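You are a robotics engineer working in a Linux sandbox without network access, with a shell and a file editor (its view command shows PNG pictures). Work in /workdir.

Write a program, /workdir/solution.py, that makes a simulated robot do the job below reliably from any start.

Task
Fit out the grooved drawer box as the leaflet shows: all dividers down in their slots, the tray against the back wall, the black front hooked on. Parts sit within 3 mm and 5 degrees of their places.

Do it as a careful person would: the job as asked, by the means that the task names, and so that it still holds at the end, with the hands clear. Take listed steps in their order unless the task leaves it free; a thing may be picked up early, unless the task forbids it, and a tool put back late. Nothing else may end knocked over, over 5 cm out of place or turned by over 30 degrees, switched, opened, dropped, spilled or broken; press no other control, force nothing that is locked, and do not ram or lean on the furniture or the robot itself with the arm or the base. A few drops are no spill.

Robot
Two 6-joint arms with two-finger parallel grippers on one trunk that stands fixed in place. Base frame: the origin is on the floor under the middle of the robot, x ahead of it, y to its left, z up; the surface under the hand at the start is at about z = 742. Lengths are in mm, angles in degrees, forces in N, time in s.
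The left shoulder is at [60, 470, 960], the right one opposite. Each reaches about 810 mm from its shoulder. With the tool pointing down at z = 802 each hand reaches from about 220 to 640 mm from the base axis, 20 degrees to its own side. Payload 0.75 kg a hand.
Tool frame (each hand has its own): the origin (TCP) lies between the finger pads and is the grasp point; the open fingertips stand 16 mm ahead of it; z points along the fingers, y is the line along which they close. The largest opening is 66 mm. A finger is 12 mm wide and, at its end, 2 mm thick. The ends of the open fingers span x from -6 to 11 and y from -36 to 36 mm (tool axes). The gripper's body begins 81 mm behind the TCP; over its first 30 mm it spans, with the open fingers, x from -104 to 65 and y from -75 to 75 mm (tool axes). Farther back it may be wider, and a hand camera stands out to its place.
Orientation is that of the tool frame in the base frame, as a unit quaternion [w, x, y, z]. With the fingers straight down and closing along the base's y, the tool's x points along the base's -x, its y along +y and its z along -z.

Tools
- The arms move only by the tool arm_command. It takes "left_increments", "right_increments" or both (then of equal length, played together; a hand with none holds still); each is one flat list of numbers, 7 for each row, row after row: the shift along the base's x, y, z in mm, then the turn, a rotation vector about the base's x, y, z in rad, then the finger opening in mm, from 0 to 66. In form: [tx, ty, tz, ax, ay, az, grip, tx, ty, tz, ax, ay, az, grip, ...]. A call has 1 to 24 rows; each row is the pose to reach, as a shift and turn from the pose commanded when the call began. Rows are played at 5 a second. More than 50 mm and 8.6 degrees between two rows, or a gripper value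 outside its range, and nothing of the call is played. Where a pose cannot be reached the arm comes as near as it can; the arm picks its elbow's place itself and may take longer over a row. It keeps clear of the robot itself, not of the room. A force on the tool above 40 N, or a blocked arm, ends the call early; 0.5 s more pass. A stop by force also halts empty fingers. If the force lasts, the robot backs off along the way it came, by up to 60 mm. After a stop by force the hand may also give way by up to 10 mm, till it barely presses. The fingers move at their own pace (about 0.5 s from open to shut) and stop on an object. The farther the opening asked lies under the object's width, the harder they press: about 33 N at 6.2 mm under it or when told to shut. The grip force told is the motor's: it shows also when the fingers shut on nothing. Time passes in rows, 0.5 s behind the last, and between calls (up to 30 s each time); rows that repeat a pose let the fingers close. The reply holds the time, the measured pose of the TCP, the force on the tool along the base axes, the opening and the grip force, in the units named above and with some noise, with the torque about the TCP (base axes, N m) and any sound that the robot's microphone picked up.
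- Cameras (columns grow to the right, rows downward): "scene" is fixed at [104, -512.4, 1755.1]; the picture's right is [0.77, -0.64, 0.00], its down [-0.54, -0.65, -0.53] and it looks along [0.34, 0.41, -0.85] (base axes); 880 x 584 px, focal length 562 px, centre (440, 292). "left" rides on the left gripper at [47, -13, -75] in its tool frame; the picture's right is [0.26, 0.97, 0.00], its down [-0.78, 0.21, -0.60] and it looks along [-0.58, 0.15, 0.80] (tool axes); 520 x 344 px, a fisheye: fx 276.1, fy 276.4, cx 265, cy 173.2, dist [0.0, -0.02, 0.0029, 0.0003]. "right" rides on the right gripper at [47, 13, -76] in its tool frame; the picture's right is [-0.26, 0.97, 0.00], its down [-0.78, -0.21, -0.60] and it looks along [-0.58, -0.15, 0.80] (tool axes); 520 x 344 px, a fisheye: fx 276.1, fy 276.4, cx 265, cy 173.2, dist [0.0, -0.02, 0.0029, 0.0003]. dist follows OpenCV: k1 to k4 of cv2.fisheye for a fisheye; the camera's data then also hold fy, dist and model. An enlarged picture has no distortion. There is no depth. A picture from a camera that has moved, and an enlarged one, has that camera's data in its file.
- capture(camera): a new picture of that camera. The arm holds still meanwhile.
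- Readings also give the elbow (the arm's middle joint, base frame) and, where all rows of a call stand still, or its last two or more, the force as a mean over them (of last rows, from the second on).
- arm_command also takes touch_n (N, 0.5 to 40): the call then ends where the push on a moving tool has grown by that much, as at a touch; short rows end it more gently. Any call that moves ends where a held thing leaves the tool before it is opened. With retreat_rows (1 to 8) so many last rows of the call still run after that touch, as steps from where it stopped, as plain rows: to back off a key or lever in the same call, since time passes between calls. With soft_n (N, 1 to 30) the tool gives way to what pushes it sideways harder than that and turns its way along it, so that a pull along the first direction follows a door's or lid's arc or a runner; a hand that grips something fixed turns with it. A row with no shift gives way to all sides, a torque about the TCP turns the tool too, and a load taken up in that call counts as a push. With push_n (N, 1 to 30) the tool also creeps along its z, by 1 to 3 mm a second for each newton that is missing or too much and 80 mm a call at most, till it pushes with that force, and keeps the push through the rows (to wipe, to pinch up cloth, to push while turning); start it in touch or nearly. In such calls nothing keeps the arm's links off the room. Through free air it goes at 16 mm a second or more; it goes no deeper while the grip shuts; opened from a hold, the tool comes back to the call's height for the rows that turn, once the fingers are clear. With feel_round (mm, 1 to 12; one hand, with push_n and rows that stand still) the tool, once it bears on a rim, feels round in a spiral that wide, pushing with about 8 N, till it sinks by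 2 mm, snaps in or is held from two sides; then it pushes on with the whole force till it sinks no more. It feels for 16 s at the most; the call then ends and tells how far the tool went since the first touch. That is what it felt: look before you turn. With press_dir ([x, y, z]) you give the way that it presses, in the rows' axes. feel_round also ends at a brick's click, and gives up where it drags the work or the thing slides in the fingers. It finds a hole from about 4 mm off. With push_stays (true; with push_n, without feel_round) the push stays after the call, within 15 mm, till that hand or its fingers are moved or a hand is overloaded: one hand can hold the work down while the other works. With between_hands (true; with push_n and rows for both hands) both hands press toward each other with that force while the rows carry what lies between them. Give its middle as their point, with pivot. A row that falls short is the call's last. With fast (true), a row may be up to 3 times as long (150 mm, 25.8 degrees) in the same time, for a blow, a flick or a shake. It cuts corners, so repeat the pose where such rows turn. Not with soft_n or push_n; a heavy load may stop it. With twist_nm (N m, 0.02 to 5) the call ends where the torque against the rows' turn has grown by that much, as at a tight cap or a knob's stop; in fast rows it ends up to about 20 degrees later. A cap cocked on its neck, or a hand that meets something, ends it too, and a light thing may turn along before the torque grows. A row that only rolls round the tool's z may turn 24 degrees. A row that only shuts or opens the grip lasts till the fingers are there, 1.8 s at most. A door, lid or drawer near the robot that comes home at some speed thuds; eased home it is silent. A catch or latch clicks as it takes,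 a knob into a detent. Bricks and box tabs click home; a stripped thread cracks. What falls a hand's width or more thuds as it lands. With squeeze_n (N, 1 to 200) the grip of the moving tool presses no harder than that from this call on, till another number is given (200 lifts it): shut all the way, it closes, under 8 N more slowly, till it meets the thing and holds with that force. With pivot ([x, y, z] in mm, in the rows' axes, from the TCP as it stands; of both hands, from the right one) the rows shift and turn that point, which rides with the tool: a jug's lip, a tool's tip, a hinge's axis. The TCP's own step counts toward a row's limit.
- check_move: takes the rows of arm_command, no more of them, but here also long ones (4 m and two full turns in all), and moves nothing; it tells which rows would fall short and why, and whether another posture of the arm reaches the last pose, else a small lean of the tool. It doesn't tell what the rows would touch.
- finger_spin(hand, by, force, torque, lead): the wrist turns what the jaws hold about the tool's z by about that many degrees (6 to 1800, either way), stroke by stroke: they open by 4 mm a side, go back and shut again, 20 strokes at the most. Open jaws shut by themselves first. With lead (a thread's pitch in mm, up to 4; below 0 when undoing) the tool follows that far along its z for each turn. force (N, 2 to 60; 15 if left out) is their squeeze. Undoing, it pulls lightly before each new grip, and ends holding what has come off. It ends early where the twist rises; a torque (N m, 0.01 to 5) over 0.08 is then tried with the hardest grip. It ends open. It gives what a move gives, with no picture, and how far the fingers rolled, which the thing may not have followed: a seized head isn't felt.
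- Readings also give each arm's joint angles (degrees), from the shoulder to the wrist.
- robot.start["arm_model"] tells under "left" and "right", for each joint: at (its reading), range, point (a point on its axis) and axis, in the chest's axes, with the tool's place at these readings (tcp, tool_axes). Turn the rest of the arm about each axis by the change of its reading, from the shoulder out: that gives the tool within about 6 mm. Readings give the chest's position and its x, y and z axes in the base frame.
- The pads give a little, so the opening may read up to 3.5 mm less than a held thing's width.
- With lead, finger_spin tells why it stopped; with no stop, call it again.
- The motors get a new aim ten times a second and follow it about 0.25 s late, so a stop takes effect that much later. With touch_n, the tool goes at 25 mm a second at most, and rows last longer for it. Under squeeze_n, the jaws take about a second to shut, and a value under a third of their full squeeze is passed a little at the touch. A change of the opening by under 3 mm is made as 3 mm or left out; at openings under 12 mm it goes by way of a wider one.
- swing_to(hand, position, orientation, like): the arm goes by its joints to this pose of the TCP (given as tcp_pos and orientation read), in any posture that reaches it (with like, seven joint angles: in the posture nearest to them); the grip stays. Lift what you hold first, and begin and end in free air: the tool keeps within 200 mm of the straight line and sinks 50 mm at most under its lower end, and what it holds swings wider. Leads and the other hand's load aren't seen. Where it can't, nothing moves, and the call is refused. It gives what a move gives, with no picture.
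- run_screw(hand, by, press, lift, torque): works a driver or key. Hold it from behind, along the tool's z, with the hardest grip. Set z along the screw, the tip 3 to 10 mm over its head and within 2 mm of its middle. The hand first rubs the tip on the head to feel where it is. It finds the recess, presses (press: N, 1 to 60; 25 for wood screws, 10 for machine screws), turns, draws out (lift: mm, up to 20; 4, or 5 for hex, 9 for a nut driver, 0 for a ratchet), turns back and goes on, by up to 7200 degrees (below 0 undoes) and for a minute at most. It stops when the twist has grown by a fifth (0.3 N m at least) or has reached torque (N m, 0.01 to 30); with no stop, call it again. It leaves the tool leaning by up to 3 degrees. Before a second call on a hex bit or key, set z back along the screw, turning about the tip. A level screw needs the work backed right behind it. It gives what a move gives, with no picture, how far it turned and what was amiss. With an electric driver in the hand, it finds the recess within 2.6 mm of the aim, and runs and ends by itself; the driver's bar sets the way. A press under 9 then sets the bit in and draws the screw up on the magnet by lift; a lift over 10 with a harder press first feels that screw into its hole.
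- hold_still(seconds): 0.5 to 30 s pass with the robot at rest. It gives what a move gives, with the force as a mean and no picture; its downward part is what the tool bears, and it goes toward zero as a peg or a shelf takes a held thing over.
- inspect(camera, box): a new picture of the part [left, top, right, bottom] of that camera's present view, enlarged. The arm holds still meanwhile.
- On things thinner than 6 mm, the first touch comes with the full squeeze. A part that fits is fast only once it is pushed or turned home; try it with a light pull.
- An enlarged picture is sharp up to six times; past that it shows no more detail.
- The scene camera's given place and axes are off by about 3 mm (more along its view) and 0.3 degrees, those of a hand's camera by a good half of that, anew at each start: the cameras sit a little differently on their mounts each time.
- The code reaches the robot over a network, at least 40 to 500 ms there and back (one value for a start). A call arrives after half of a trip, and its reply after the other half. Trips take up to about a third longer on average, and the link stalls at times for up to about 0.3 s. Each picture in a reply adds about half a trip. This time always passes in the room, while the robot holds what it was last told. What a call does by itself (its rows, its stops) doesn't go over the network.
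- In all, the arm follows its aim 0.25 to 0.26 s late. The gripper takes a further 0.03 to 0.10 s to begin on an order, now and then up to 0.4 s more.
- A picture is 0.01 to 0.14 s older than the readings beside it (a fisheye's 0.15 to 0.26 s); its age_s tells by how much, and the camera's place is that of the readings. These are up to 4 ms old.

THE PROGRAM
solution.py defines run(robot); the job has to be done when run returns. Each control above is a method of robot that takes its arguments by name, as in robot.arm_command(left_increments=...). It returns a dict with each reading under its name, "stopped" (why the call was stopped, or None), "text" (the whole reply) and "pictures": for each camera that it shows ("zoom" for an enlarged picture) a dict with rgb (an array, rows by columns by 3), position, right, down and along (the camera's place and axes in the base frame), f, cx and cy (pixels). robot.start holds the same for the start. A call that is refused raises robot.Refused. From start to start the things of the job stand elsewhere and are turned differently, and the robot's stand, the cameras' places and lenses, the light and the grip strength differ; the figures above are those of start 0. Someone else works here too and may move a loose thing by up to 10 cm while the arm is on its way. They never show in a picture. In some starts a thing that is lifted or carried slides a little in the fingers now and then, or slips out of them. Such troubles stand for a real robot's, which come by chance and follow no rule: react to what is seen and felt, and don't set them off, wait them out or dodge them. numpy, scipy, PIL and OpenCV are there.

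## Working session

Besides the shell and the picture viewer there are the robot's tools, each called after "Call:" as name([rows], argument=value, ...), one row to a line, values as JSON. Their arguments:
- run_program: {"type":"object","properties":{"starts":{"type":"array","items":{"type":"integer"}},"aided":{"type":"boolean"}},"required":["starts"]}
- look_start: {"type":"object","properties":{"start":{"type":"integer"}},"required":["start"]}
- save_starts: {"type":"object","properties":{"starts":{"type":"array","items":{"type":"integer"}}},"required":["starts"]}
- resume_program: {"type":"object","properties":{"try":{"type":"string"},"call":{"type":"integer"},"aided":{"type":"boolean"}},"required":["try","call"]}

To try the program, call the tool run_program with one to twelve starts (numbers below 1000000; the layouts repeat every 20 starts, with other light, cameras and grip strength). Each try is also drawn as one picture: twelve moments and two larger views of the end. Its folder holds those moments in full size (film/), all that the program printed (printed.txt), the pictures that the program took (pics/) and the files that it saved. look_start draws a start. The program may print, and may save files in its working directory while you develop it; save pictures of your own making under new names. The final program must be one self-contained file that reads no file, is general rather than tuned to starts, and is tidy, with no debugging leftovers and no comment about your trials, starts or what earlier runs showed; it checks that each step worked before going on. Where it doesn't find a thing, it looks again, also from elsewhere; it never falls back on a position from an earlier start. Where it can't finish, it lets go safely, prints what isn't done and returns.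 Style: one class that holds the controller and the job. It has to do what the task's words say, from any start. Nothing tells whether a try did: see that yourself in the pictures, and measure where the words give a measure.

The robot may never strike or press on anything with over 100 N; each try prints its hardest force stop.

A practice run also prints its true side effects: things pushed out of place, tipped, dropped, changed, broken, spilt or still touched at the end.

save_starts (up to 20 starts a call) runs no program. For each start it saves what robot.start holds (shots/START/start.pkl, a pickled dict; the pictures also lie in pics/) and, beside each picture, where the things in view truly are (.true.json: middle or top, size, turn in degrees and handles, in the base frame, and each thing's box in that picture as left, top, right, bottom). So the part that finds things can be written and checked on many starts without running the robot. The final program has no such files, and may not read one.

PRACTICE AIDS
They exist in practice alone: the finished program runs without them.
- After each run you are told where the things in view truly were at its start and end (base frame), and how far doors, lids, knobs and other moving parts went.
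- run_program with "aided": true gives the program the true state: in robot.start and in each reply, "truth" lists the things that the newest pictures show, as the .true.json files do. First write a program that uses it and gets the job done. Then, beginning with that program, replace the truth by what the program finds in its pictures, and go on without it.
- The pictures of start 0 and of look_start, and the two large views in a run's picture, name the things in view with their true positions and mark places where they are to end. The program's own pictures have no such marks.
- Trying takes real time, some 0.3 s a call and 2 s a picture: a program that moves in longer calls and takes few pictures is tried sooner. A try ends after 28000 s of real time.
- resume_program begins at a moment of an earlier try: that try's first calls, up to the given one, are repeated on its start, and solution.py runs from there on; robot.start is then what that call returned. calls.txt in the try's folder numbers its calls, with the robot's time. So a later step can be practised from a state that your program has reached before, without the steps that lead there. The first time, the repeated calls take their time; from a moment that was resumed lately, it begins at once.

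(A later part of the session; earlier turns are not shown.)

```bash
cd /workdir/work; cp -r src src_044; cp main.py ../solution.py; sed -n 1780,1850p main.py; grep -n "self.nearest" main.py
```

```text
        distance = 2 * (cv2.distanceTransform(free, cv2.DIST_L2, 5)
                        - cv2.distanceTransform(1 - free, cv2.DIST_L2, 5))
        return np.concatenate([distance[cells_of(carry(some, outline))].min(1)
                               for some in np.array_split(boxes, 20)])

    def box_route(self, names, must_move=False):
        """Poses along which to slide the box for the coming parts; none if it stands well."""
        size = 25, 33, 72
        cells = np.indices(size).reshape(3, -1).T
        start = np.ravel_multi_index((12, 16, 0), size)
        M = self.where("box")
        boxes = turn(2, np.arctan2(M[1, 0], M[0, 0]) + cells[:, 2] * 5 * DEG)
        boxes[:, :3, 3] = np.c_[M[:2, 3] + (cells[:, :2] - (12, 16)) * 12.0, np.full(len(cells), MAT)]
        outline = carry(inverse(M), self.outline(self.assembly()))[:, :2]
        room = self.floor_room(boxes, ring(*zip(outline.min(0), outline.max(0))))
        room = np.minimum(room, boxes[:, 0, 3] - self.nearest)
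        free = room >= min(4, room[start])
        toll = 1 + (np.maximum(22 - room, 0) / 8) ** 2
        ways = []
        for step in list(product((-1, 0, 1), repeat=3))[14:]:
            to = np.ravel_multi_index((cells + step).T, size, mode=("clip", "clip", "wrap"))
            at = np.nonzero(free & free[to])[0]
            ways.append((0.05 * np.linalg.norm(step) * (toll[at] + toll[to[at]]) / 2, at, to[at]))
        weight, at, to = map(np.concatenate, zip(*ways))
        graph = coo_matrix((weight, (at, to)), shape=(len(cells),) * 2)
        effort, previous = dijkstra(graph, directed=False, indices=start, return_predecessors=True)
        ends = np.nonzero(np.isfinite(effort) & (cells[:, 2] % 2 == 0) & (cells[:, :2].sum(1) % 2 == 0))[0]
        total = effort[ends] + WORTH_A_MOVE * (ends != start) + 0.2 * toll[ends]
        total[must_move & (effort[ends] < 0.2)] = np.inf
        weight, first = 1.0, None
        for name in names:
            cost, hand = self.seat_costs(name, boxes[ends])
            if name == "front":
                cost += crowding(self.floor_room(boxes[ends], ring((-215, -172), (-135, 135))) / 2)
                cost += (np.maximum(self.nearest - (boxes[ends] @ BALANCE)[:, 0, 3], 0) / 5) ** 2
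            weight = 0.1 if first not in (None, hand) else weight
            total += weight * np.minimum(cost, 7) if first else cost
            first, weight = first or hand, min(weight, 0.6)
        if not np.isfinite(total.min()):
            raise RuntimeError(f"the box has no place where the {names[0]} can be put in")
        path = [ends[total.argmin()]]
        while path[-1] != start:
            path.append(previous[path[-1]])
        path = boxes[path[::-1]]
        smooth = [between(b, between(a, c, 0.5), 0.5) for a, b, c in zip(path, path[1:], path[2:])]
        return [path[0], *smooth, path[-1]] if len(path) > 1 else []

    def wall_grips(self, hand, path):
        """Pinches on the box's walls, with how many poses of a path each can follow and its cost."""
        tools, lean = [], []
        for quarter in range(4):
            spots, side = (range(-135, 136, 45), -116) if quarter % 2 == 0 else (range(-80, 81, 40), -166)
            some = grips(spots, side, 65, (-40, -20, 0, 20, 40))
            tools.extend(turn(2, quarter * np.pi / 2) @ some[0])
            lean.extend(some[2])
        points = hand_points(BOX.holds.opening)
        inside = self.solids(self.assembly())
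        shut = hand_points(16)
        around = self.surroundings(self.assembly())
        found = []
        for tool, angle in zip(tools, lean):
            along = np.array(path) @ tool
            cost = workable(hand, along)
            cost[1:][np.abs(np.diff(joints(hand, along)[:, 5])) > 1] = np.inf
            if (np.isfinite(cost[1] + workable(hand, shift(z=35) @ along[0]))
                    and gap(carry(along[0], points), inside).min() > 5
                    and gap(carry(along[0], shut), inside).min() > 0):
                cost[gap(carry(along, points), around).min(1) < 10] = np.inf
                count = np.argmin(np.r_[np.isfinite(cost), False])
                if count > 1:
                    total = 0.5 * cost[:count].max() + (angle / (35 * DEG)) ** 2 + self.whim()
814:        self.nearest = None
1795:        room = np.minimum(room, boxes[:, 0, 3] - self.nearest)
1814:                cost += (np.maximum(self.nearest - (boxes[ends] @ BALANCE)[:, 0, 3], 0) / 5) ** 2
2254:        self.nearest = self.where("box")[0, 3] - MAT_ROOM
```

Call:
run_program(starts=[253,254,255,256,257,258,259,260,262,272,292,261], aided=false)

```text
start 253: the program ran to its end; ended at 1625 s after 802 calls; force stops 0; side effects: none; picture: runs/044_start253/film.png
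truly, at the start (base frame, mm): grooved drawer box middle [507.0, 81.0, 784.0], turned -168.0 degrees; long divider middle [570.0, 315.0, 769.0], turned -7.0 degrees; cross divider middle [580.0, 398.0, 769.0], turned -7.0 degrees; short divider middle [591.0, 482.0, 769.0], turned -7.0 degrees; long divider middle [575.0, 357.0, 769.0], turned -7.0 degrees; cross divider middle [586.0, 440.0, 769.0], turned -7.0 degrees; short divider middle [596.0, 523.0, 769.0], turned -7.0 degrees; top tray middle [573.0, -392.0, 755.0], turned 103.0 degrees; tray divider middle [363.0, -326.0, 761.0], turned 14.0 degrees; tray divider middle [373.0, -369.0, 761.0], turned 14.0 degrees; hook-on drawer front middle [507.0, -233.0, 805.0], turned -95.0 degrees; front holder middle [507.0, -234.0, 754.0], turned -95.0 degrees; divider holder middle [583.0, 419.0, 751.0], turned -97.0 degrees; small holder middle [368.0, -347.0, 747.0], turned -76.0 degrees
truly, at the end (base frame, mm): grooved drawer box middle [402.0, 50.0, 784.0], turned 104.0 degrees; long divider middle [438.0, 58.0, 771.0], turned -76.0 degrees; cross divider middle [378.0, 143.0, 771.0], turned -166.0 degrees; short divider middle [450.0, 28.0, 771.0], turned 14.0 degrees; long divider middle [366.0, 40.0, 771.0], turned -76.0 degrees; cross divider middle [394.0, 81.0, 771.0], turned -166.0 degrees; short divider middle [386.0, -54.0, 771.0], turned -166.0 degrees; top tray middle [376.0, 151.0, 807.0], turned 104.0 degrees; tray divider middle [342.0, 142.0, 809.0], turned -76.0 degrees; tray divider middle [410.0, 160.0, 809.0], turned -76.0 degrees; hook-on drawer front middle [447.0, -128.0, 801.0], turned 104.0 degrees; white mailer left front ear middle [353.0, -770.0, 741.0], turned to -0.0 degrees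 (shut 90.0, open 0.0); white mailer front wall middle [352.0, -905.0, 741.0], turned to 0.0 degrees (shut 90.0, open 0.0); white mailer left outer wall middle [450.0, -765.0, 741.0], turned to 0.0 degrees (shut 90.0, open 0.0); white mailer left wall top middle [450.0, -730.0, 741.0], turned to 0.0 degrees (shut 90.0, open 0.0); white mailer left inner wall middle [450.0, -696.0, 741.0], turned to 0.0 degrees (shut 90.0, open 0.0)
truly, parts that move: white mailer left inner wall turns from 90 (shut) to 0 (open) degrees: 0 at the start, 0 to 0 on the way, 0 at the end; white mailer left wall top turns from 90 (shut) to 0 (open) degrees: 0 at the start, 0 to 0 on the way, 0 at the end; white mailer left front ear turns from 90 (shut) to 0 (open) degrees: -0 at the start, -0 to -0 on the way, -0 at the end; white mailer front wall turns from 90 (shut) to 0 (open) degrees: 0 at the start, 0 to 0 on the way, 0 at the end; white mailer left outer wall turns from 90 (shut) to 0 (open) degrees: 0 at the start, 0 to 0 on the way, 0 at the end; white mailer left back ear turns from 90 (shut) to 0 (open) degrees: 0 at the start, 0 to 0 on the way, 0 at the end
All parts are fitted.

start 254: the program ran to its end; ended at 1587 s after 819 calls; force stops 0; side effects: none; picture: runs/044_start254/film.png
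truly, at the start (base frame, mm): grooved drawer box middle [447.0, -89.0, 784.0], turned 3.0 degrees; long divider middle [421.0, 213.0, 769.0], turned -7.0 degrees; cross divider middle [431.0, 297.0, 769.0], turned -7.0 degrees; short divider middle [441.0, 380.0, 769.0], turned -7.0 degrees; long divider middle [426.0, 255.0, 769.0], turned -7.0 degrees; cross divider middle [436.0, 339.0, 769.0], turned -7.0 degrees; short divider middle [446.0, 422.0, 769.0], turned -7.0 degrees; top tray middle [561.0, -475.0, 755.0], turned -91.0 degrees; tray divider middle [329.0, -460.0, 761.0], turned -23.0 degrees; tray divider middle [312.0, -500.0, 761.0], turned -23.0 degrees; hook-on drawer front middle [405.0, -334.0, 805.0], turned -84.0 degrees; divider holder middle [433.0, 318.0, 751.0], turned -97.0 degrees; front holder middle [405.0, -335.0, 754.0], turned -84.0 degrees
truly, at the end (base frame, mm): grooved drawer box middle [411.0, -157.0, 784.0], turned 4.0 degrees; long divider middle [413.0, -194.0, 771.0], turned 4.0 degrees; cross divider middle [506.0, -150.0, 771.0], turned -86.0 degrees; short divider middle [382.0, -200.0, 771.0], turned -85.0 degrees; long divider middle [408.0, -120.0, 771.0], turned 4.0 degrees; cross divider middle [443.0, -154.0, 771.0], turned -86.0 degrees; short divider middle [312.0, -124.0, 771.0], turned 94.0 degrees; top tray middle [515.0, -149.0, 807.0], turned 4.0 degrees; tray divider middle [519.0, -184.0, 809.0], turned 4.0 degrees; hook-on drawer front middle [229.0, -170.0, 801.0], turned 4.0 degrees; spare hinge pack middle [420.0, -685.0, 750.0], turned -10.0 degrees; white mailer left inner wall middle [400.0, -796.0, 741.0], turned to 0.0 degrees (shut 90.0, open 0.0); small holder middle [320.0, -482.0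, 747.0], turned -113.0 degrees; white mailer left wall top middle [400.0, -830.0, 741.0], turned to 0.0 degrees (shut 90.0, open 0.0); white mailer left outer wall middle [400.0, -865.0, 741.0], turned to 0.0 degrees (shut 90.0, open 0.0); white mailer left back ear middle [496.0, -870.0, 741.0], turned to 0.0 degrees (shut 90.0, open 0.0)
truly, parts that move: white mailer left inner wall turns from 90 (shut) to 0 (open) degrees: 0 at the start, 0 to 0 on the way, 0 at the end; white mailer left wall top turns from 90 (shut) to 0 (open) degrees: 0 at the start, 0 to 0 on the way, 0 at the end; white mailer left outer wall turns from 90 (shut) to 0 (open) degrees: 0 at the start, 0 to 0 on the way, 0 at the end; white mailer left back ear turns from 90 (shut) to 0 (open) degrees: 0 at the start, 0 to 0 on the way, 0 at the end
All parts are fitted.

start 255: the program ran to its end; ended at 2091 s after 955 calls; force stops 0; side effects: none; picture: runs/044_start255/film.png
truly, at the start (base frame, mm): grooved drawer box middle [517.0, -114.0, 784.0], turned -175.0 degrees; long divider middle [577.0, 162.0, 769.0], turned -4.0 degrees; cross divider middle [583.0, 246.0, 769.0], turned -4.0 degrees; short divider middle [589.0, 330.0, 769.0], turned -4.0 degrees; long divider middle [580.0, 204.0, 769.0], turned -4.0 degrees; cross divider middle [586.0, 288.0, 769.0], turned -4.0 degrees; short divider middle [591.0, 372.0, 769.0], turned -4.0 degrees; top tray middle [635.0, -517.0, 755.0], turned -94.0 degrees; tray divider middle [432.0, -526.0, 761.0], turned -29.0 degrees; tray divider middle [410.0, -564.0, 761.0], turned -29.0 degrees; hook-on drawer front middle [484.0, -386.0, 805.0], turned -93.0 degrees; divider holder middle [584.0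, 267.0, 751.0], turned -94.0 degrees
truly, at the end (base frame, mm): grooved drawer box middle [428.0, -119.0, 784.0], turned -55.0 degrees; long divider middle [398.0, -140.0, 771.0], turned -55.0 degrees; cross divider middle [483.0, -197.0, 771.0], turned 35.0 degrees; short divider middle [376.0, -116.0, 771.0], turned -145.0 degrees; long divider middle [458.0, -97.0, 771.0], turned -55.0 degrees; cross divider middle [446.0, -145.0, 771.0], turned 35.0 degrees; short divider middle [407.0, -17.0, 771.0], turned 35.0 degrees; top tray middle [488.0, -204.0, 807.0], turned -55.0 degrees; tray divider middle [460.0, -225.0, 809.0], turned -55.0 degrees; tray divider middle [518.0, -184.0, 809.0], turned -55.0 degrees; hook-on drawer front middle [323.0, 31.0, 801.0], turned -55.0 degrees
truly, parts that move: white mailer left inner wall turns from 90 (shut) to 0 (open) degrees: 0 at the start, 0 to 0 on the way, 0 at the end; white mailer left front ear turns from 90 (shut) to 0 (open) degrees: -0 at the start, -0 to -0 on the way, -0 at the end; white mailer left wall top turns from 90 (shut) to 0 (open) degrees: 0 at the start, 0 to 0 on the way, 0 at the end
The short divider 2 slipped out of the fingers.
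All parts are fitted.

start 256: the program ran to its end; ended at 1546 s after 847 calls; force stops 0; side effects: none; picture: runs/044_start256/film.png
truly, at the start (base frame, mm): grooved drawer box middle [495.0, 10.0, 784.0], turned 170.0 degrees; long divider middle [497.0, 261.0, 769.0], turned -7.0 degrees; cross divider middle [507.0, 344.0, 769.0], turned -7.0 degrees; short divider middle [518.0, 428.0, 769.0], turned -7.0 degrees; long divider middle [502.0, 303.0, 769.0], turned -7.0 degrees; cross divider middle [513.0, 386.0, 769.0], turned -7.0 degrees; short divider middle [523.0, 469.0, 769.0], turned -7.0 degrees; top tray middle [625.0, -431.0, 755.0], turned -95.0 degrees; tray divider middle [409.0, -418.0, 761.0], turned 33.0 degrees; tray divider middle [433.0, -454.0, 761.0], turned 33.0 degrees; hook-on drawer front middle [429.0, -294.0, 805.0], turned -92.0 degrees; front holder middle [429.0, -295.0, 754.0], turned -92.0 degrees; divider holder middle [510.0, 365.0, 751.0], turned -97.0 degrees; small holder middle [421.0, -436.0, 747.0], turned -57.0 degrees
truly, at the end (base frame, mm): grooved drawer box middle [392.0, -76.0, 784.0], turned 169.0 degrees; long divider middle [399.0, -39.0, 771.0], turned -11.0 degrees; cross divider middle [298.0, -58.0, 771.0], turned -101.0 degrees; short divider middle [431.0, -42.0, 771.0], turned 79.0 degrees; long divider middle [386.0, -112.0, 771.0], turned -11.0 degrees; cross divider middle [361.0, -70.0, 771.0], turned -101.0 degrees; short divider middle [479.0, -134.0, 771.0], turned -101.0 degrees; top tray middle [289.0, -57.0, 807.0], turned -11.0 degrees; tray divider middle [296.0, -22.0, 809.0], turned 169.0 degrees; tray divider middle [282.0, -91.0, 809.0], turned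 169.0 degrees; hook-on drawer front middle [572.0, -109.0, 801.0], turned 169.0 degrees; white mailer left front ear middle [353.0, -820.0, 741.0], turned to -0.0 degrees (shut 90.0, open 0.0); white mailer front wall middle [352.0, -955.0, 741.0], turned to 0.0 degrees (shut 90.0, open 0.0); divider holder middle [510.0, 365.0, 751.0], turned -97.0 degrees
truly, parts that move: white mailer left inner wall turns from 90 (shut) to 0 (open) degrees: 0 at the start, 0 to 0 on the way, 0 at the end; white mailer left wall top turns from 90 (shut) to 0 (open) degrees: 0 at the start, 0 to 0 on the way, 0 at the end; white mailer left front ear turns from 90 (shut) to 0 (open) degrees: -0 at the start, -0 to -0 on the way, -0 at the end; white mailer front wall turns from 90 (shut) to 0 (open) degrees: 0 at the start, 0 to 0 on the way, 0 at the end; white mailer left outer wall turns from 90 (shut) to 0 (open) degrees: 0 at the start, 0 to 0 on the way, 0 at the end; white mailer left back ear turns from 90 (shut) to 0 (open) degrees: 0 at the start, 0 to 0 on the way, 0 at the end
All parts are fitted.

start 257: the program ran to its end; ended at 1805 s after 958 calls; force stops 0; side effects: none; picture: runs/044_start257/film.png
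truly, at the start (base frame, mm): grooved drawer box middle [459.0, -69.0, 784.0], turned -55.0 degrees; long divider middle [491.0, 196.0, 769.0], turned -7.0 degrees; cross divider middle [501.0, 279.0, 769.0], turned -7.0 degrees; short divider middle [510.0, 363.0, 769.0], turned -7.0 degrees; long divider middle [496.0, 238.0, 769.0], turned -7.0 degrees; cross divider middle [505.0, 321.0, 769.0], turned -7.0 degrees; short divider middle [515.0, 404.0, 769.0], turned -7.0 degrees; top tray middle [529.0, -480.0, 755.0], turned -87.0 degrees; tray divider middle [324.0, -442.0, 761.0], turned -16.0 degrees; tray divider middle [312.0, -484.0, 761.0], turned -16.0 degrees; hook-on drawer front middle [437.0, -357.0, 805.0], turned -90.0 degrees; front holder middle [437.0, -358.0, 754.0], turned -90.0 degrees; divider holder middle [503.0, 300.0, 751.0], turned -97.0 degrees; small holder middle [318.0, -463.0, 747.0], turned -106.0 degrees
truly, at the end (base frame, mm): grooved drawer box middle [411.0, -88.0, 784.0], turned -64.0 degrees; long divider middle [378.0, -104.0, 771.0], turned -64.0 degrees; cross divider middle [453.0, -174.0, 771.0], turned 26.0 degrees; short divider middle [361.0, -77.0, 771.0], turned -154.0 degrees; long divider middle [445.0, -72.0, 771.0], turned -64.0 degrees; cross divider middle [425.0, -117.0, 771.0], turned 26.0 degrees; short divider middle [406.0, 16.0, 771.0], turned 26.0 degrees; top tray middle [457.0, -181.0, 807.0], turned 116.0 degrees; tray divider middle [489.0, -166.0, 809.0], turned -64.0 degrees; tray divider middle [427.0, -197.0, 809.0], turned -64.0 degrees; hook-on drawer front middle [331.0, 76.0, 801.0], turned -64.0 degrees; small holder middle [318.0, -463.0, 747.0], turned -106.0 degrees; divider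 holder middle [503.0, 300.0, 751.0], turned -97.0 degrees; spare hinge pack middle [420.0, -685.0, 750.0], turned -10.0 degrees; front holder middle [437.0, -358.0, 754.0], turned -90.0 degrees; white mailer left inner wall middle [400.0, -796.0, 741.0], turned to 0.0 degrees (shut 90.0, open 0.0)
truly, parts that move: white mailer left inner wall turns from 90 (shut) to 0 (open) degrees: 0 at the start, 0 to 0 on the way, 0 at the end; white mailer left wall top turns from 90 (shut) to 0 (open) degrees: 0 at the start, 0 to 0 on the way, 0 at the end
All parts are fitted.

start 258: the program ran to its end; ended at 1954 s after 899 calls; force stops 0; side effects: none; picture: runs/044_start258/film.png
truly, at the start (base frame, mm): grooved drawer box middle [448.0, -3.0, 784.0], turned -173.0 degrees; long divider middle [453.0, 217.0, 769.0], turned -3.0 degrees; cross divider middle [457.0, 300.0, 769.0], turned -3.0 degrees; short divider middle [461.0, 384.0, 769.0], turned -3.0 degrees; long divider middle [455.0, 259.0, 769.0], turned -3.0 degrees; cross divider middle [459.0, 342.0, 769.0], turned -3.0 degrees; short divider middle [463.0, 426.0, 769.0], turned -3.0 degrees; top tray middle [510.0, -485.0, 755.0], turned -86.0 degrees; tray divider middle [322.0, -435.0, 761.0], turned -21.0 degrees; tray divider middle [306.0, -476.0, 761.0], turned -21.0 degrees; hook-on drawer front middle [495.0, -341.0, 805.0], turned -83.0 degrees; divider holder middle [458.0, 321.0, 751.0], turned -93.0 degrees; front holder middle [496.0, -342.0, 754.0], turned -83.0 degrees; small holder middle [314.0, -456.0, 747.0], turned -111.0 degrees
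truly, at the end (base frame, mm): grooved drawer box middle [401.0, -70.0, 784.0], turned 159.0 degrees; long divider middle [414.0, -35.0, 771.0], turned -21.0 degrees; cross divider middle [311.0, -36.0, 771.0], turned -111.0 degrees; short divider middle [445.0, -44.0, 771.0], turned 69.0 degrees; long divider middle [388.0, -105.0, 771.0], turned -21.0 degrees; cross divider middle [371.0, -59.0, 771.0], turned -111.0 degrees; short divider middle [476.0, -142.0, 771.0], turned -111.0 degrees; top tray middle [303.0, -32.0, 807.0], turned -21.0 degrees; tray divider middle [316.0, 1.0, 809.0], turned -21.0 degrees; tray divider middle [290.0, -65.0, 809.0], turned -21.0 degrees; hook-on drawer front middle [572.0, -135.0, 801.0], turned 159.0 degrees; white mailer left front ear middle [303.0, -870.0, 741.0], turned to -0.0 degrees (shut 90.0, open 0.0); divider holder middle [458.0, 321.0, 751.0], turned -93.0 degrees; small holder middle [314.0, -455.0, 747.0], turned -111.0 degrees; spare hinge pack middle [420.0, -685.0, 750.0], turned -10.0 degrees; white mailer left inner wall middle [400.0, -796.0, 741.0], turned to 0.0 degrees (shut 90.0, open 0.0)
truly, parts that move: white mailer left inner wall turns from 90 (shut) to 0 (open) degrees: 0 at the start, 0 to 0 on the way, 0 at the end; white mailer left wall top turns from 90 (shut) to 0 (open) degrees: 0 at the start, 0 to 0 on the way, 0 at the end; white mailer left front ear turns from 90 (shut) to 0 (open) degrees: -0 at the start, -0 to -0 on the way, -0 at the end; white mailer left outer wall turns from 90 (shut) to 0 (open) degrees: 0 at the start, 0 to 0 on the way, 0 at the end
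The long divider 1 slipped out of the fingers.
The cross divider 1 slipped out of the fingers.
All parts are fitted.

start 259: the program ran to its end; ended at 1677 s after 889 calls; force stops 0; side effects: none; picture: runs/044_start259/film.png
truly, at the start (base frame, mm): grooved drawer box middle [502.0, 31.0, 784.0], turned 177.0 degrees; long divider middle [470.0, 260.0, 769.0], turned 8.0 degrees; cross divider middle [459.0, 343.0, 769.0], turned 8.0 degrees; short divider middle [447.0, 426.0, 769.0], turned 8.0 degrees; long divider middle [465.0, 301.0, 769.0], turned 8.0 degrees; cross divider middle [453.0, 384.0, 769.0], turned 8.0 degrees; short divider middle [441.0, 467.0, 769.0], turned 8.0 degrees; top tray middle [570.0, -455.0, 755.0], turned -97.0 degrees; tray divider middle [377.0, -410.0, 761.0], turned -9.0 degrees; tray divider middle [370.0, -453.0, 761.0], turned -9.0 degrees; hook-on drawer front middle [494.0, -304.0, 805.0], turned -91.0 degrees; divider holder middle [456.0, 363.0, 751.0], turned -82.0 degrees; front holder middle [494.0, -305.0, 754.0], turned -91.0 degrees; small holder middle [374.0, -432.0, 747.0], turned -99.0 degrees
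truly, at the end (base frame, mm): grooved drawer box middle [399.0, -49.0, 784.0], turned 157.0 degrees; long divider middle [413.0, -15.0, 771.0], turned -23.0 degrees; cross divider middle [311.0, -11.0, 771.0], turned -113.0 degrees; short divider middle [444.0, -25.0, 771.0], turned 66.0 degrees; long divider middle [384.0, -83.0, 771.0], turned -23.0 degrees; cross divider middle [369.0, -37.0, 771.0], turned -113.0 degrees; short divider middle [471.0, -125.0, 771.0], turned -113.0 degrees; top tray middle [303.0, -9.0, 807.0], turned -23.0 degrees; tray divider middle [316.0, 22.0, 809.0], turned -23.0 degrees; tray divider middle [289.0, -41.0, 809.0], turned -24.0 degrees; hook-on drawer front middle [568.0, -121.0, 801.0], turned 157.0 degrees; divider holder middle [456.0, 363.0, 751.0], turned -82.0 degrees; white mailer left front ear middle [353.0, -820.0, 741.0], turned to -0.0 degrees (shut 90.0, open 0.0)
truly, parts that move: white mailer left inner wall turns from 90 (shut) to 0 (open) degrees: 0 at the start, 0 to 0 on the way, 0 at the end; white mailer left wall top turns from 90 (shut) to 0 (open) degrees: 0 at the start, 0 to 0 on the way, 0 at the end; white mailer left front ear turns from 90 (shut) to 0 (open) degrees: -0 at the start, -0 to -0 on the way, -0 at the end; white mailer left outer wall turns from 90 (shut) to 0 (open) degrees: 0 at the start, 0 to 0 on the way, 0 at the end; white mailer front wall turns from 90 (shut) to 0 (open) degrees: 0 at the start, 0 to 0 on the way, 0 at the end
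All parts are fitted.

start 260: the program ran to its end; ended at 1301 s after 734 calls; force stops 0; side effects: none; picture: runs/044_start260/film.png
truly, at the start (base frame, mm): grooved drawer box middle [495.0, -35.0, 784.0], turned -90.0 degrees; long divider middle [513.0, 236.0, 769.0], turned -1.0 degrees; cross divider middle [514.0, 320.0, 769.0], turned -1.0 degrees; short divider middle [515.0, 404.0, 769.0], turned -1.0 degrees; long divider middle [514.0, 278.0, 769.0], turned -1.0 degrees; cross divider middle [515.0, 362.0, 769.0], turned -1.0 degrees; short divider middle [516.0, 446.0, 769.0], turned -1.0 degrees; top tray middle [563.0, -414.0, 755.0], turned -92.0 degrees; tray divider middle [358.0, -409.0, 761.0], turned -7.0 degrees; tray divider middle [353.0, -453.0, 761.0], turned -7.0 degrees; hook-on drawer front middle [510.0, -291.0, 805.0], turned -98.0 degrees; front holder middle [510.0, -292.0, 754.0], turned -98.0 degrees; divider holder middle [515.0, 341.0, 751.0], turned -91.0 degrees; small holder middle [356.0, -431.0, 747.0], turned -97.0 degrees
truly, at the end (base frame, mm): grooved drawer box middle [413.0, -93.0, 784.0], turned -1.0 degrees; long divider middle [412.0, -130.0, 771.0], turned 0.0 degrees; cross divider middle [509.0, -94.0, 771.0], turned 89.0 degrees; short divider middle [381.0, -133.0, 771.0], turned -91.0 degrees; long divider middle [414.0, -56.0, 771.0], turned -1.0 degrees; cross divider middle [445.0, -93.0, 771.0], turned 89.0 degrees; short divider middle [317.0, -51.0, 771.0], turned 89.0 degrees; top tray middle [517.0, -93.0, 807.0], turned 180.0 degrees; tray divider middle [517.0, -128.0, 809.0], turned 0.0 degrees; tray divider middle [518.0, -58.0, 809.0], turned 179.0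 degrees; hook-on drawer front middle [231.0, -91.0, 801.0], turned -1.0 degrees; small holder middle [356.0, -431.0, 747.0], turned -97.0 degrees; spare hinge pack middle [470.0, -635.0, 750.0], turned -10.0 degrees; white mailer left inner wall middle [450.0, -746.0, 741.0], turned to 0.0 degrees (shut 90.0, open 0.0); white mailer left front ear middle [353.0, -820.0, 741.0], turned to -0.0 degrees (shut 90.0, open 0.0); white mailer left wall top middle [450.0, -780.0, 741.0], turned to 0.0 degrees (shut 90.0, open 0.0)
truly, parts that move: white mailer left inner wall turns from 90 (shut) to 0 (open) degrees: 0 at the start, 0 to 0 on the way, 0 at the end; white mailer left front ear turns from 90 (shut) to 0 (open) degrees: -0 at the start, -0 to -0 on the way, -0 at the end; white mailer left wall top turns from 90 (shut) to 0 (open) degrees: 0 at the start, 0 to 0 on the way, 0 at the end
All parts are fitted.

start 262: the program ran to its end; ended at 1786 s after 868 calls; force stops 0; side effects: none; picture: runs/044_start262/film.png
truly, at the start (base frame, mm): grooved drawer box middle [559.0, -80.0, 784.0], turned -76.0 degrees; long divider middle [527.0, 211.0, 769.0], turned -15.0 degrees; cross divider middle [549.0, 292.0, 769.0], turned -15.0 degrees; short divider middle [571.0, 373.0, 769.0], turned -15.0 degrees; long divider middle [538.0, 252.0, 769.0], turned -15.0 degrees; cross divider middle [560.0, 333.0, 769.0], turned -15.0 degrees; short divider middle [582.0, 414.0, 769.0], turned -15.0 degrees; top tray middle [640.0, -491.0, 755.0], turned -112.0 degrees; tray divider middle [429.0, -440.0, 761.0], turned 22.0 degrees; tray divider middle [445.0, -481.0, 761.0], turned 22.0 degrees; hook-on drawer front middle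 [479.0, -335.0, 805.0], turned -84.0 degrees; front holder middle [479.0, -336.0, 754.0], turned -84.0 degrees
truly, at the end (base frame, mm): grooved drawer box middle [464.0, -81.0, 784.0], turned -67.0 degrees; long divider middle [431.0, -96.0, 771.0], turned -67.0 degrees; cross divider middle [502.0, -170.0, 771.0], turned 23.0 degrees; short divider middle [415.0, -68.0, 771.0], turned -157.0 degrees; long divider middle [498.0, -67.0, 771.0], turned -67.0 degrees; cross divider middle [477.0, -111.0, 771.0], turned 23.0 degrees; short divider middle [464.0, 23.0, 771.0], turned 23.0 degrees; top tray middle [506.0, -177.0, 807.0], turned -67.0 degrees; tray divider middle [474.0, -190.0, 809.0], turned 113.0 degrees; tray divider middle [539.0, -162.0, 809.0], turned 113.0 degrees; hook-on drawer front middle [393.0, 88.0, 801.0], turned -67.0 degrees
truly, parts that move: white mailer left inner wall turns from 90 (shut) to 0 (open) degrees: 0 at the start, 0 to 0 on the way, 0 at the end; white mailer left front ear turns from 90 (shut) to 0 (open) degrees: -0 at the start, -0 to -0 on the way, -0 at the end; white mailer left outer wall turns from 90 (shut) to 0 (open) degrees: 0 at the start, 0 to 0 on the way, 0 at the end
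All parts are fitted.

start 272: the program ran to its end; ended at 1645 s after 906 calls; force stops 0; side effects: none; picture: runs/044_start272/film.png
truly, at the start (base frame, mm): grooved drawer box middle [550.0, 35.0, 784.0], turned 60.0 degrees; long divider middle [572.0, 319.0, 769.0], turned 5.0 degrees; cross divider middle [565.0, 403.0, 769.0], turned 5.0 degrees; short divider middle [558.0, 486.0, 769.0], turned 5.0 degrees; long divider middle [568.0, 361.0, 769.0], turned 5.0 degrees; cross divider middle [562.0, 445.0, 769.0], turned 5.0 degrees; short divider middle [555.0, 528.0, 769.0], turned 5.0 degrees; top tray middle [593.0, -394.0, 755.0], turned -91.0 degrees; tray divider middle [405.0, -358.0, 761.0], turned 3.0 degrees; tray divider middle [408.0, -402.0, 761.0], turned 3.0 degrees; hook-on drawer front middle [489.0, -236.0, 805.0], turned -88.0 degrees; front holder middle [489.0, -237.0, 754.0], turned -88.0 degrees; small holder middle [406.0, -380.0, 747.0], turned -87.0 degrees; divider holder middle [563.0, 424.0, 751.0], turned -85.0 degrees
truly, at the end (base frame, mm): grooved drawer box middle [459.0, -58.0, 784.0], turned 2.0 degrees; long divider middle [461.0, -95.0, 771.0], turned -177.0 degrees; cross divider middle [555.0, -53.0, 771.0], turned -87.0 degrees; short divider middle [429.0, -101.0, 771.0], turned -87.0 degrees; long divider middle [457.0, -21.0, 771.0], turned -177.0 degrees; cross divider middle [492.0, -57.0, 771.0], turned -87.0 degrees; short divider middle [361.0, -22.0, 771.0], turned 92.0 degrees; top tray middle [564.0, -52.0, 807.0], turned 2.0 degrees; tray divider middle [565.0, -87.0, 809.0], turned -178.0 degrees; tray divider middle [563.0, -17.0, 809.0], turned -178.0 degrees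; hook-on drawer front middle [276.0, -66.0, 801.0], turned 2.0 degrees; white mailer front wall middle [402.0, -905.0, 741.0], turned to 0.0 degrees (shut 90.0, open 0.0); divider holder middle [563.0, 423.0, 751.0], turned -85.0 degrees; white mailer left front ear middle [403.0, -770.0, 741.0], turned to -0.0 degrees (shut 90.0, open 0.0); white mailer right front ear middle [403.0, -1040.0, 741.0], turned to -0.0 degrees (shut 90.0, open 0.0)
truly, parts that move: white mailer left inner wall turns from 90 (shut) to 0 (open) degrees: 0 at the start, 0 to 0 on the way, 0 at the end; white mailer left wall top turns from 90 (shut) to 0 (open) degrees: 0 at the start, 0 to 0 on the way, 0 at the end; white mailer front wall turns from 90 (shut) to 0 (open) degrees: 0 at the start, 0 to 0 on the way, 0 at the end; white mailer left front ear turns from 90 (shut) to 0 (open) degrees: -0 at the start, -0 to -0 on the way, -0 at the end; white mailer right front ear turns from 90 (shut) to 0 (open) degrees: -0 at the start, -0 to -0 on the way, -0 at the end; white mailer left outer wall turns from 90 (shut) to 0 (open) degrees: 0 at the start, 0 to 0 on the way, 0 at the end
The long divider 2 slipped out of the fingers.
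All parts are fitted.

start 292: the program ran to its end; ended at 1626 s after 744 calls; force stops 0; side effects: none; picture: runs/044_start292/film.png
truly, at the start (base frame, mm): grooved drawer box middle [550.0, 36.0, 784.0], turned 60.0 degrees; long divider middle [571.0, 319.0, 769.0], turned 5.0 degrees; cross divider middle [565.0, 403.0, 769.0], turned 5.0 degrees; short divider middle [558.0, 487.0, 769.0], turned 5.0 degrees; long divider middle [568.0, 361.0, 769.0], turned 5.0 degrees; cross divider middle [561.0, 445.0, 769.0], turned 5.0 degrees; short divider middle [555.0, 529.0, 769.0], turned 5.0 degrees; top tray middle [593.0, -394.0, 755.0], turned -91.0 degrees; tray divider middle [405.0, -358.0, 761.0], turned 3.0 degrees; tray divider middle [408.0, -402.0, 761.0], turned 3.0 degrees; hook-on drawer front middle [489.0, -236.0, 805.0], turned -88.0 degrees; front holder middle [489.0, -237.0, 754.0], turned -88.0 degrees; divider holder middle [563.0, 424.0, 751.0], turned -85.0 degrees; small holder middle [407.0, -380.0, 747.0], turned -87.0 degrees
truly, at the end (base frame, mm): grooved drawer box middle [471.0, -69.0, 784.0], turned 2.0 degrees; long divider middle [472.0, -106.0, 771.0], turned -178.0 degrees; cross divider middle [567.0, -66.0, 771.0], turned -88.0 degrees; short divider middle [440.0, -110.0, 771.0], turned -88.0 degrees; long divider middle [469.0, -32.0, 771.0], turned -178.0 degrees; cross divider middle [503.0, -68.0, 771.0], turned -88.0 degrees; short divider middle [373.0, -32.0, 771.0], turned 91.0 degrees; top tray middle [575.0, -65.0, 807.0], turned 1.0 degrees; tray divider middle [576.0, -100.0, 809.0], turned -178.0 degrees; tray divider middle [575.0, -30.0, 809.0], turned -179.0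 degrees; hook-on drawer front middle [288.0, -74.0, 801.0], turned 2.0 degrees; white mailer left inner wall middle [500.0, -696.0, 741.0], turned to 0.0 degrees (shut 90.0, open 0.0); spare hinge pack middle [520.0, -585.0, 750.0], turned -10.0 degrees; white mailer left wall top middle [500.0, -730.0, 741.0], turned to 0.0 degrees (shut 90.0, open 0.0); white mailer left front ear middle [403.0, -770.0, 741.0], turned to -0.0 degrees (shut 90.0, open 0.0); white mailer left outer wall middle [500.0, -765.0, 741.0], turned to 0.0 degrees (shut 90.0, open 0.0)
truly, parts that move: white mailer left inner wall turns from 90 (shut) to 0 (open) degrees: 0 at the start, 0 to 0 on the way, 0 at the end; white mailer left wall top turns from 90 (shut) to 0 (open) degrees: 0 at the start, 0 to 0 on the way, 0 at the end; white mailer left front ear turns from 90 (shut) to 0 (open) degrees: -0 at the start, -0 to -0 on the way, -0 at the end; white mailer left outer wall turns from 90 (shut) to 0 (open) degrees: 0 at the start, 0 to 0 on the way, 0 at the end
All parts are fitted.

start 261: the program ran to its end; ended at 1936 s after 877 calls; force stops 0; side effects: none; picture: runs/044_start261/film.png
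truly, at the start (base frame, mm): grooved drawer box middle [489.0, 36.0, 784.0], turned 65.0 degrees; long divider middle [482.0, 291.0, 769.0], turned -11.0 degrees; cross divider middle [498.0, 374.0, 769.0], turned -11.0 degrees; short divider middle [513.0, 457.0, 769.0], turned -11.0 degrees; long divider middle [490.0, 333.0, 769.0], turned -11.0 degrees; cross divider middle [505.0, 415.0, 769.0], turned -11.0 degrees; short divider middle [521.0, 498.0, 769.0], turned -11.0 degrees; top tray middle [581.0, -396.0, 755.0], turned -80.0 degrees; tray divider middle [393.0, -329.0, 761.0], turned -13.0 degrees; tray divider middle [383.0, -372.0, 761.0], turned -13.0 degrees; hook-on drawer front middle [444.0, -248.0, 805.0], turned -88.0 degrees; divider holder middle [501.0, 395.0, 751.0], turned -101.0 degrees; front holder middle [444.0, -249.0, 754.0], turned -88.0 degrees
truly, at the end (base frame, mm): grooved drawer box middle [421.0, -59.0, 784.0], turned 6.0 degrees; long divider middle [424.0, -96.0, 771.0], turned -174.0 degrees; cross divider middle [516.0, -49.0, 771.0], turned -84.0 degrees; short divider middle [393.0, -103.0, 771.0], turned -84.0 degrees; long divider middle [417.0, -22.0, 771.0], turned -174.0 degrees; cross divider middle [452.0, -56.0, 771.0], turned -84.0 degrees; short divider middle [321.0, -29.0, 771.0], turned 96.0 degrees; top tray middle [525.0, -47.0, 807.0], turned 6.0 degrees; tray divider middle [529.0, -82.0, 809.0], turned -174.0 degrees; tray divider middle [522.0, -12.0, 809.0], turned 6.0 degrees; hook-on drawer front middle [239.0, -77.0, 801.0], turned 6.0 degrees; divider holder middle [501.0, 394.0, 751.0], turned -101.0 degrees; white mailer left front ear middle [353.0, -770.0, 741.0], turned to -0.0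 degrees (shut 90.0, open 0.0)
truly, parts that move: white mailer left inner wall turns from 90 (shut) to 0 (open) degrees: 0 at the start, 0 to 0 on the way, 0 at the end; white mailer left wall top turns from 90 (shut) to 0 (open) degrees: 0 at the start, 0 to 0 on the way, 0 at the end; white mailer left front ear turns from 90 (shut) to 0 (open) degrees: -0 at the start, -0 to -0 on the way, -0 at the end; white mailer left outer wall turns from 90 (shut) to 0 (open) degrees: 0 at the start, 0 to 0 on the way, 0 at the end; white mailer front wall turns from 90 (shut) to 0 (open) degrees: 0 at the start, 0 to 0 on the way, 0 at the end
The cross divider 2 slipped out of the fingers.
All parts are fitted.
```

View /workdir/runs/044_start254/film.png

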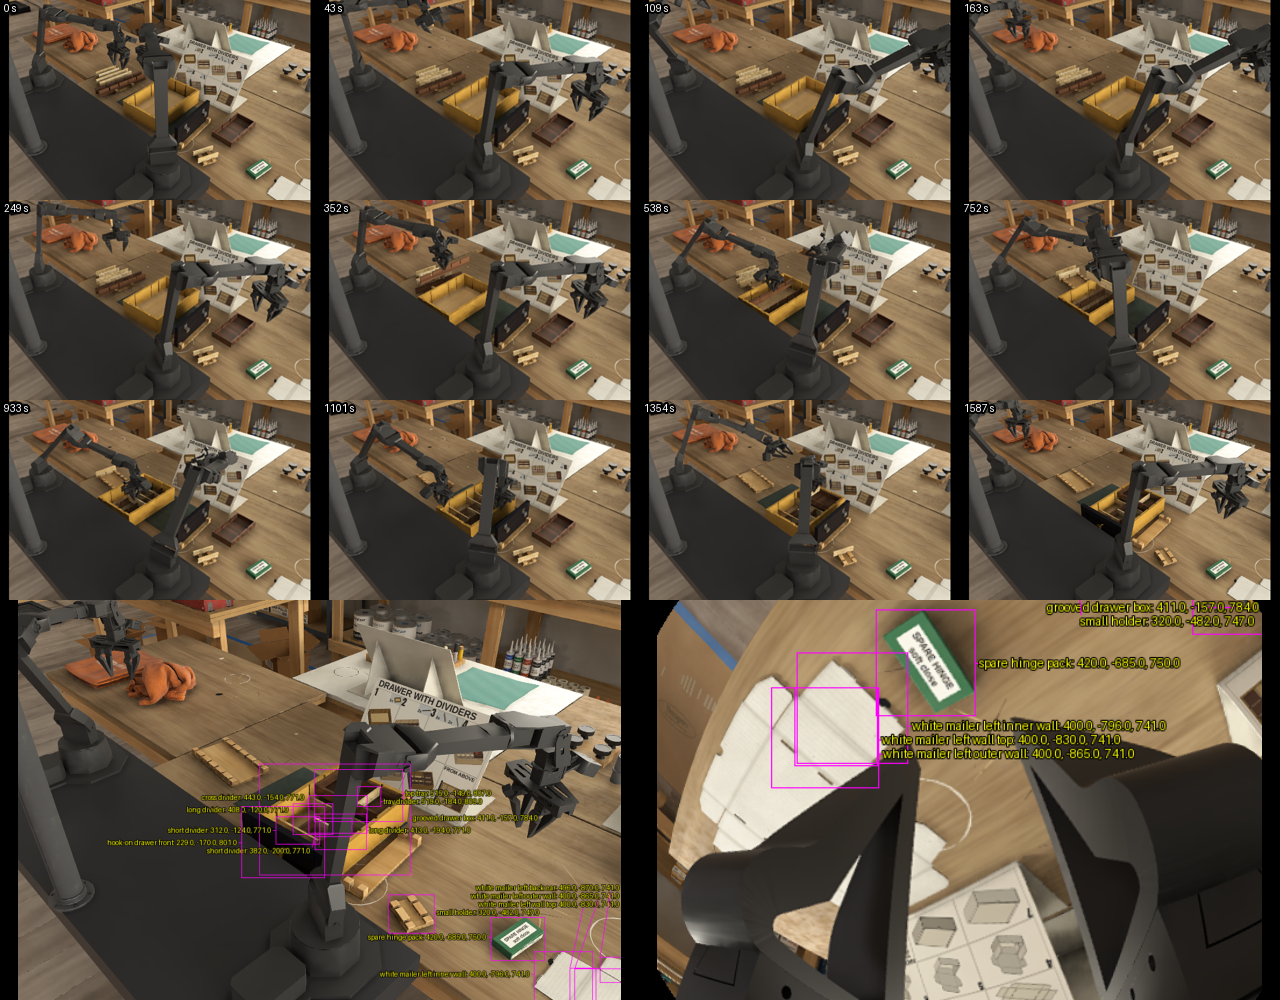

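```bash
cd /workdir; ls runs/044_start254; ls runs/044_start254/film; ls runs/044_start254/pics | tail -8; cat runs/044_start254/printed.txt | cut -c1-300 | tail
```

```text
calls.txt
film
film.png
pics
printed.txt
solution.py
00_0s.png
01_43s.png
02_109s.png
03_163s.png
04_249s.png
05_352s.png
06_538s.png
07_752s.png
08_933s.png
09_1101s.png
10_1354s.png
11_1587s.png
868_zoom.json
868_zoom.png
870_zoom.json
870_zoom.png
871_zoom.json
871_zoom.png
872_zoom.json
872_zoom.png
All parts are fitted.
```

```bash
cd /workdir/runs/044_start254; ls pics/*.png | tail -24; python3 - <<'E'
from PIL import Image
import glob
f=sorted(glob.glob('pics/*.png'))[-16:]
W=Image.new('RGB',(1600,1080))
for i,p in enumerate(f):
    im=Image.open(p).convert('RGB'); im.thumbnail((400,270)); W.paste(im,((i%4)*400,(i//4)*270))
W.save('/tmp/m254.png')
E
```

```text
pics/830_zoom.png
pics/832_zoom.png
pics/833_zoom.png
pics/834_zoom.png
pics/837_zoom.png
pics/838_zoom.png
pics/839_zoom.png
pics/843_zoom.png
pics/844_zoom.png
pics/845_zoom.png
pics/848_zoom.png
pics/849_zoom.png
pics/850_zoom.png
pics/854_zoom.png
pics/855_zoom.png
pics/856_zoom.png
pics/860_zoom.png
pics/862_zoom.png
pics/863_zoom.png
pics/864_zoom.png
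pics/868_zoom.png
pics/870_zoom.png
pics/871_zoom.png
pics/872_zoom.png
```

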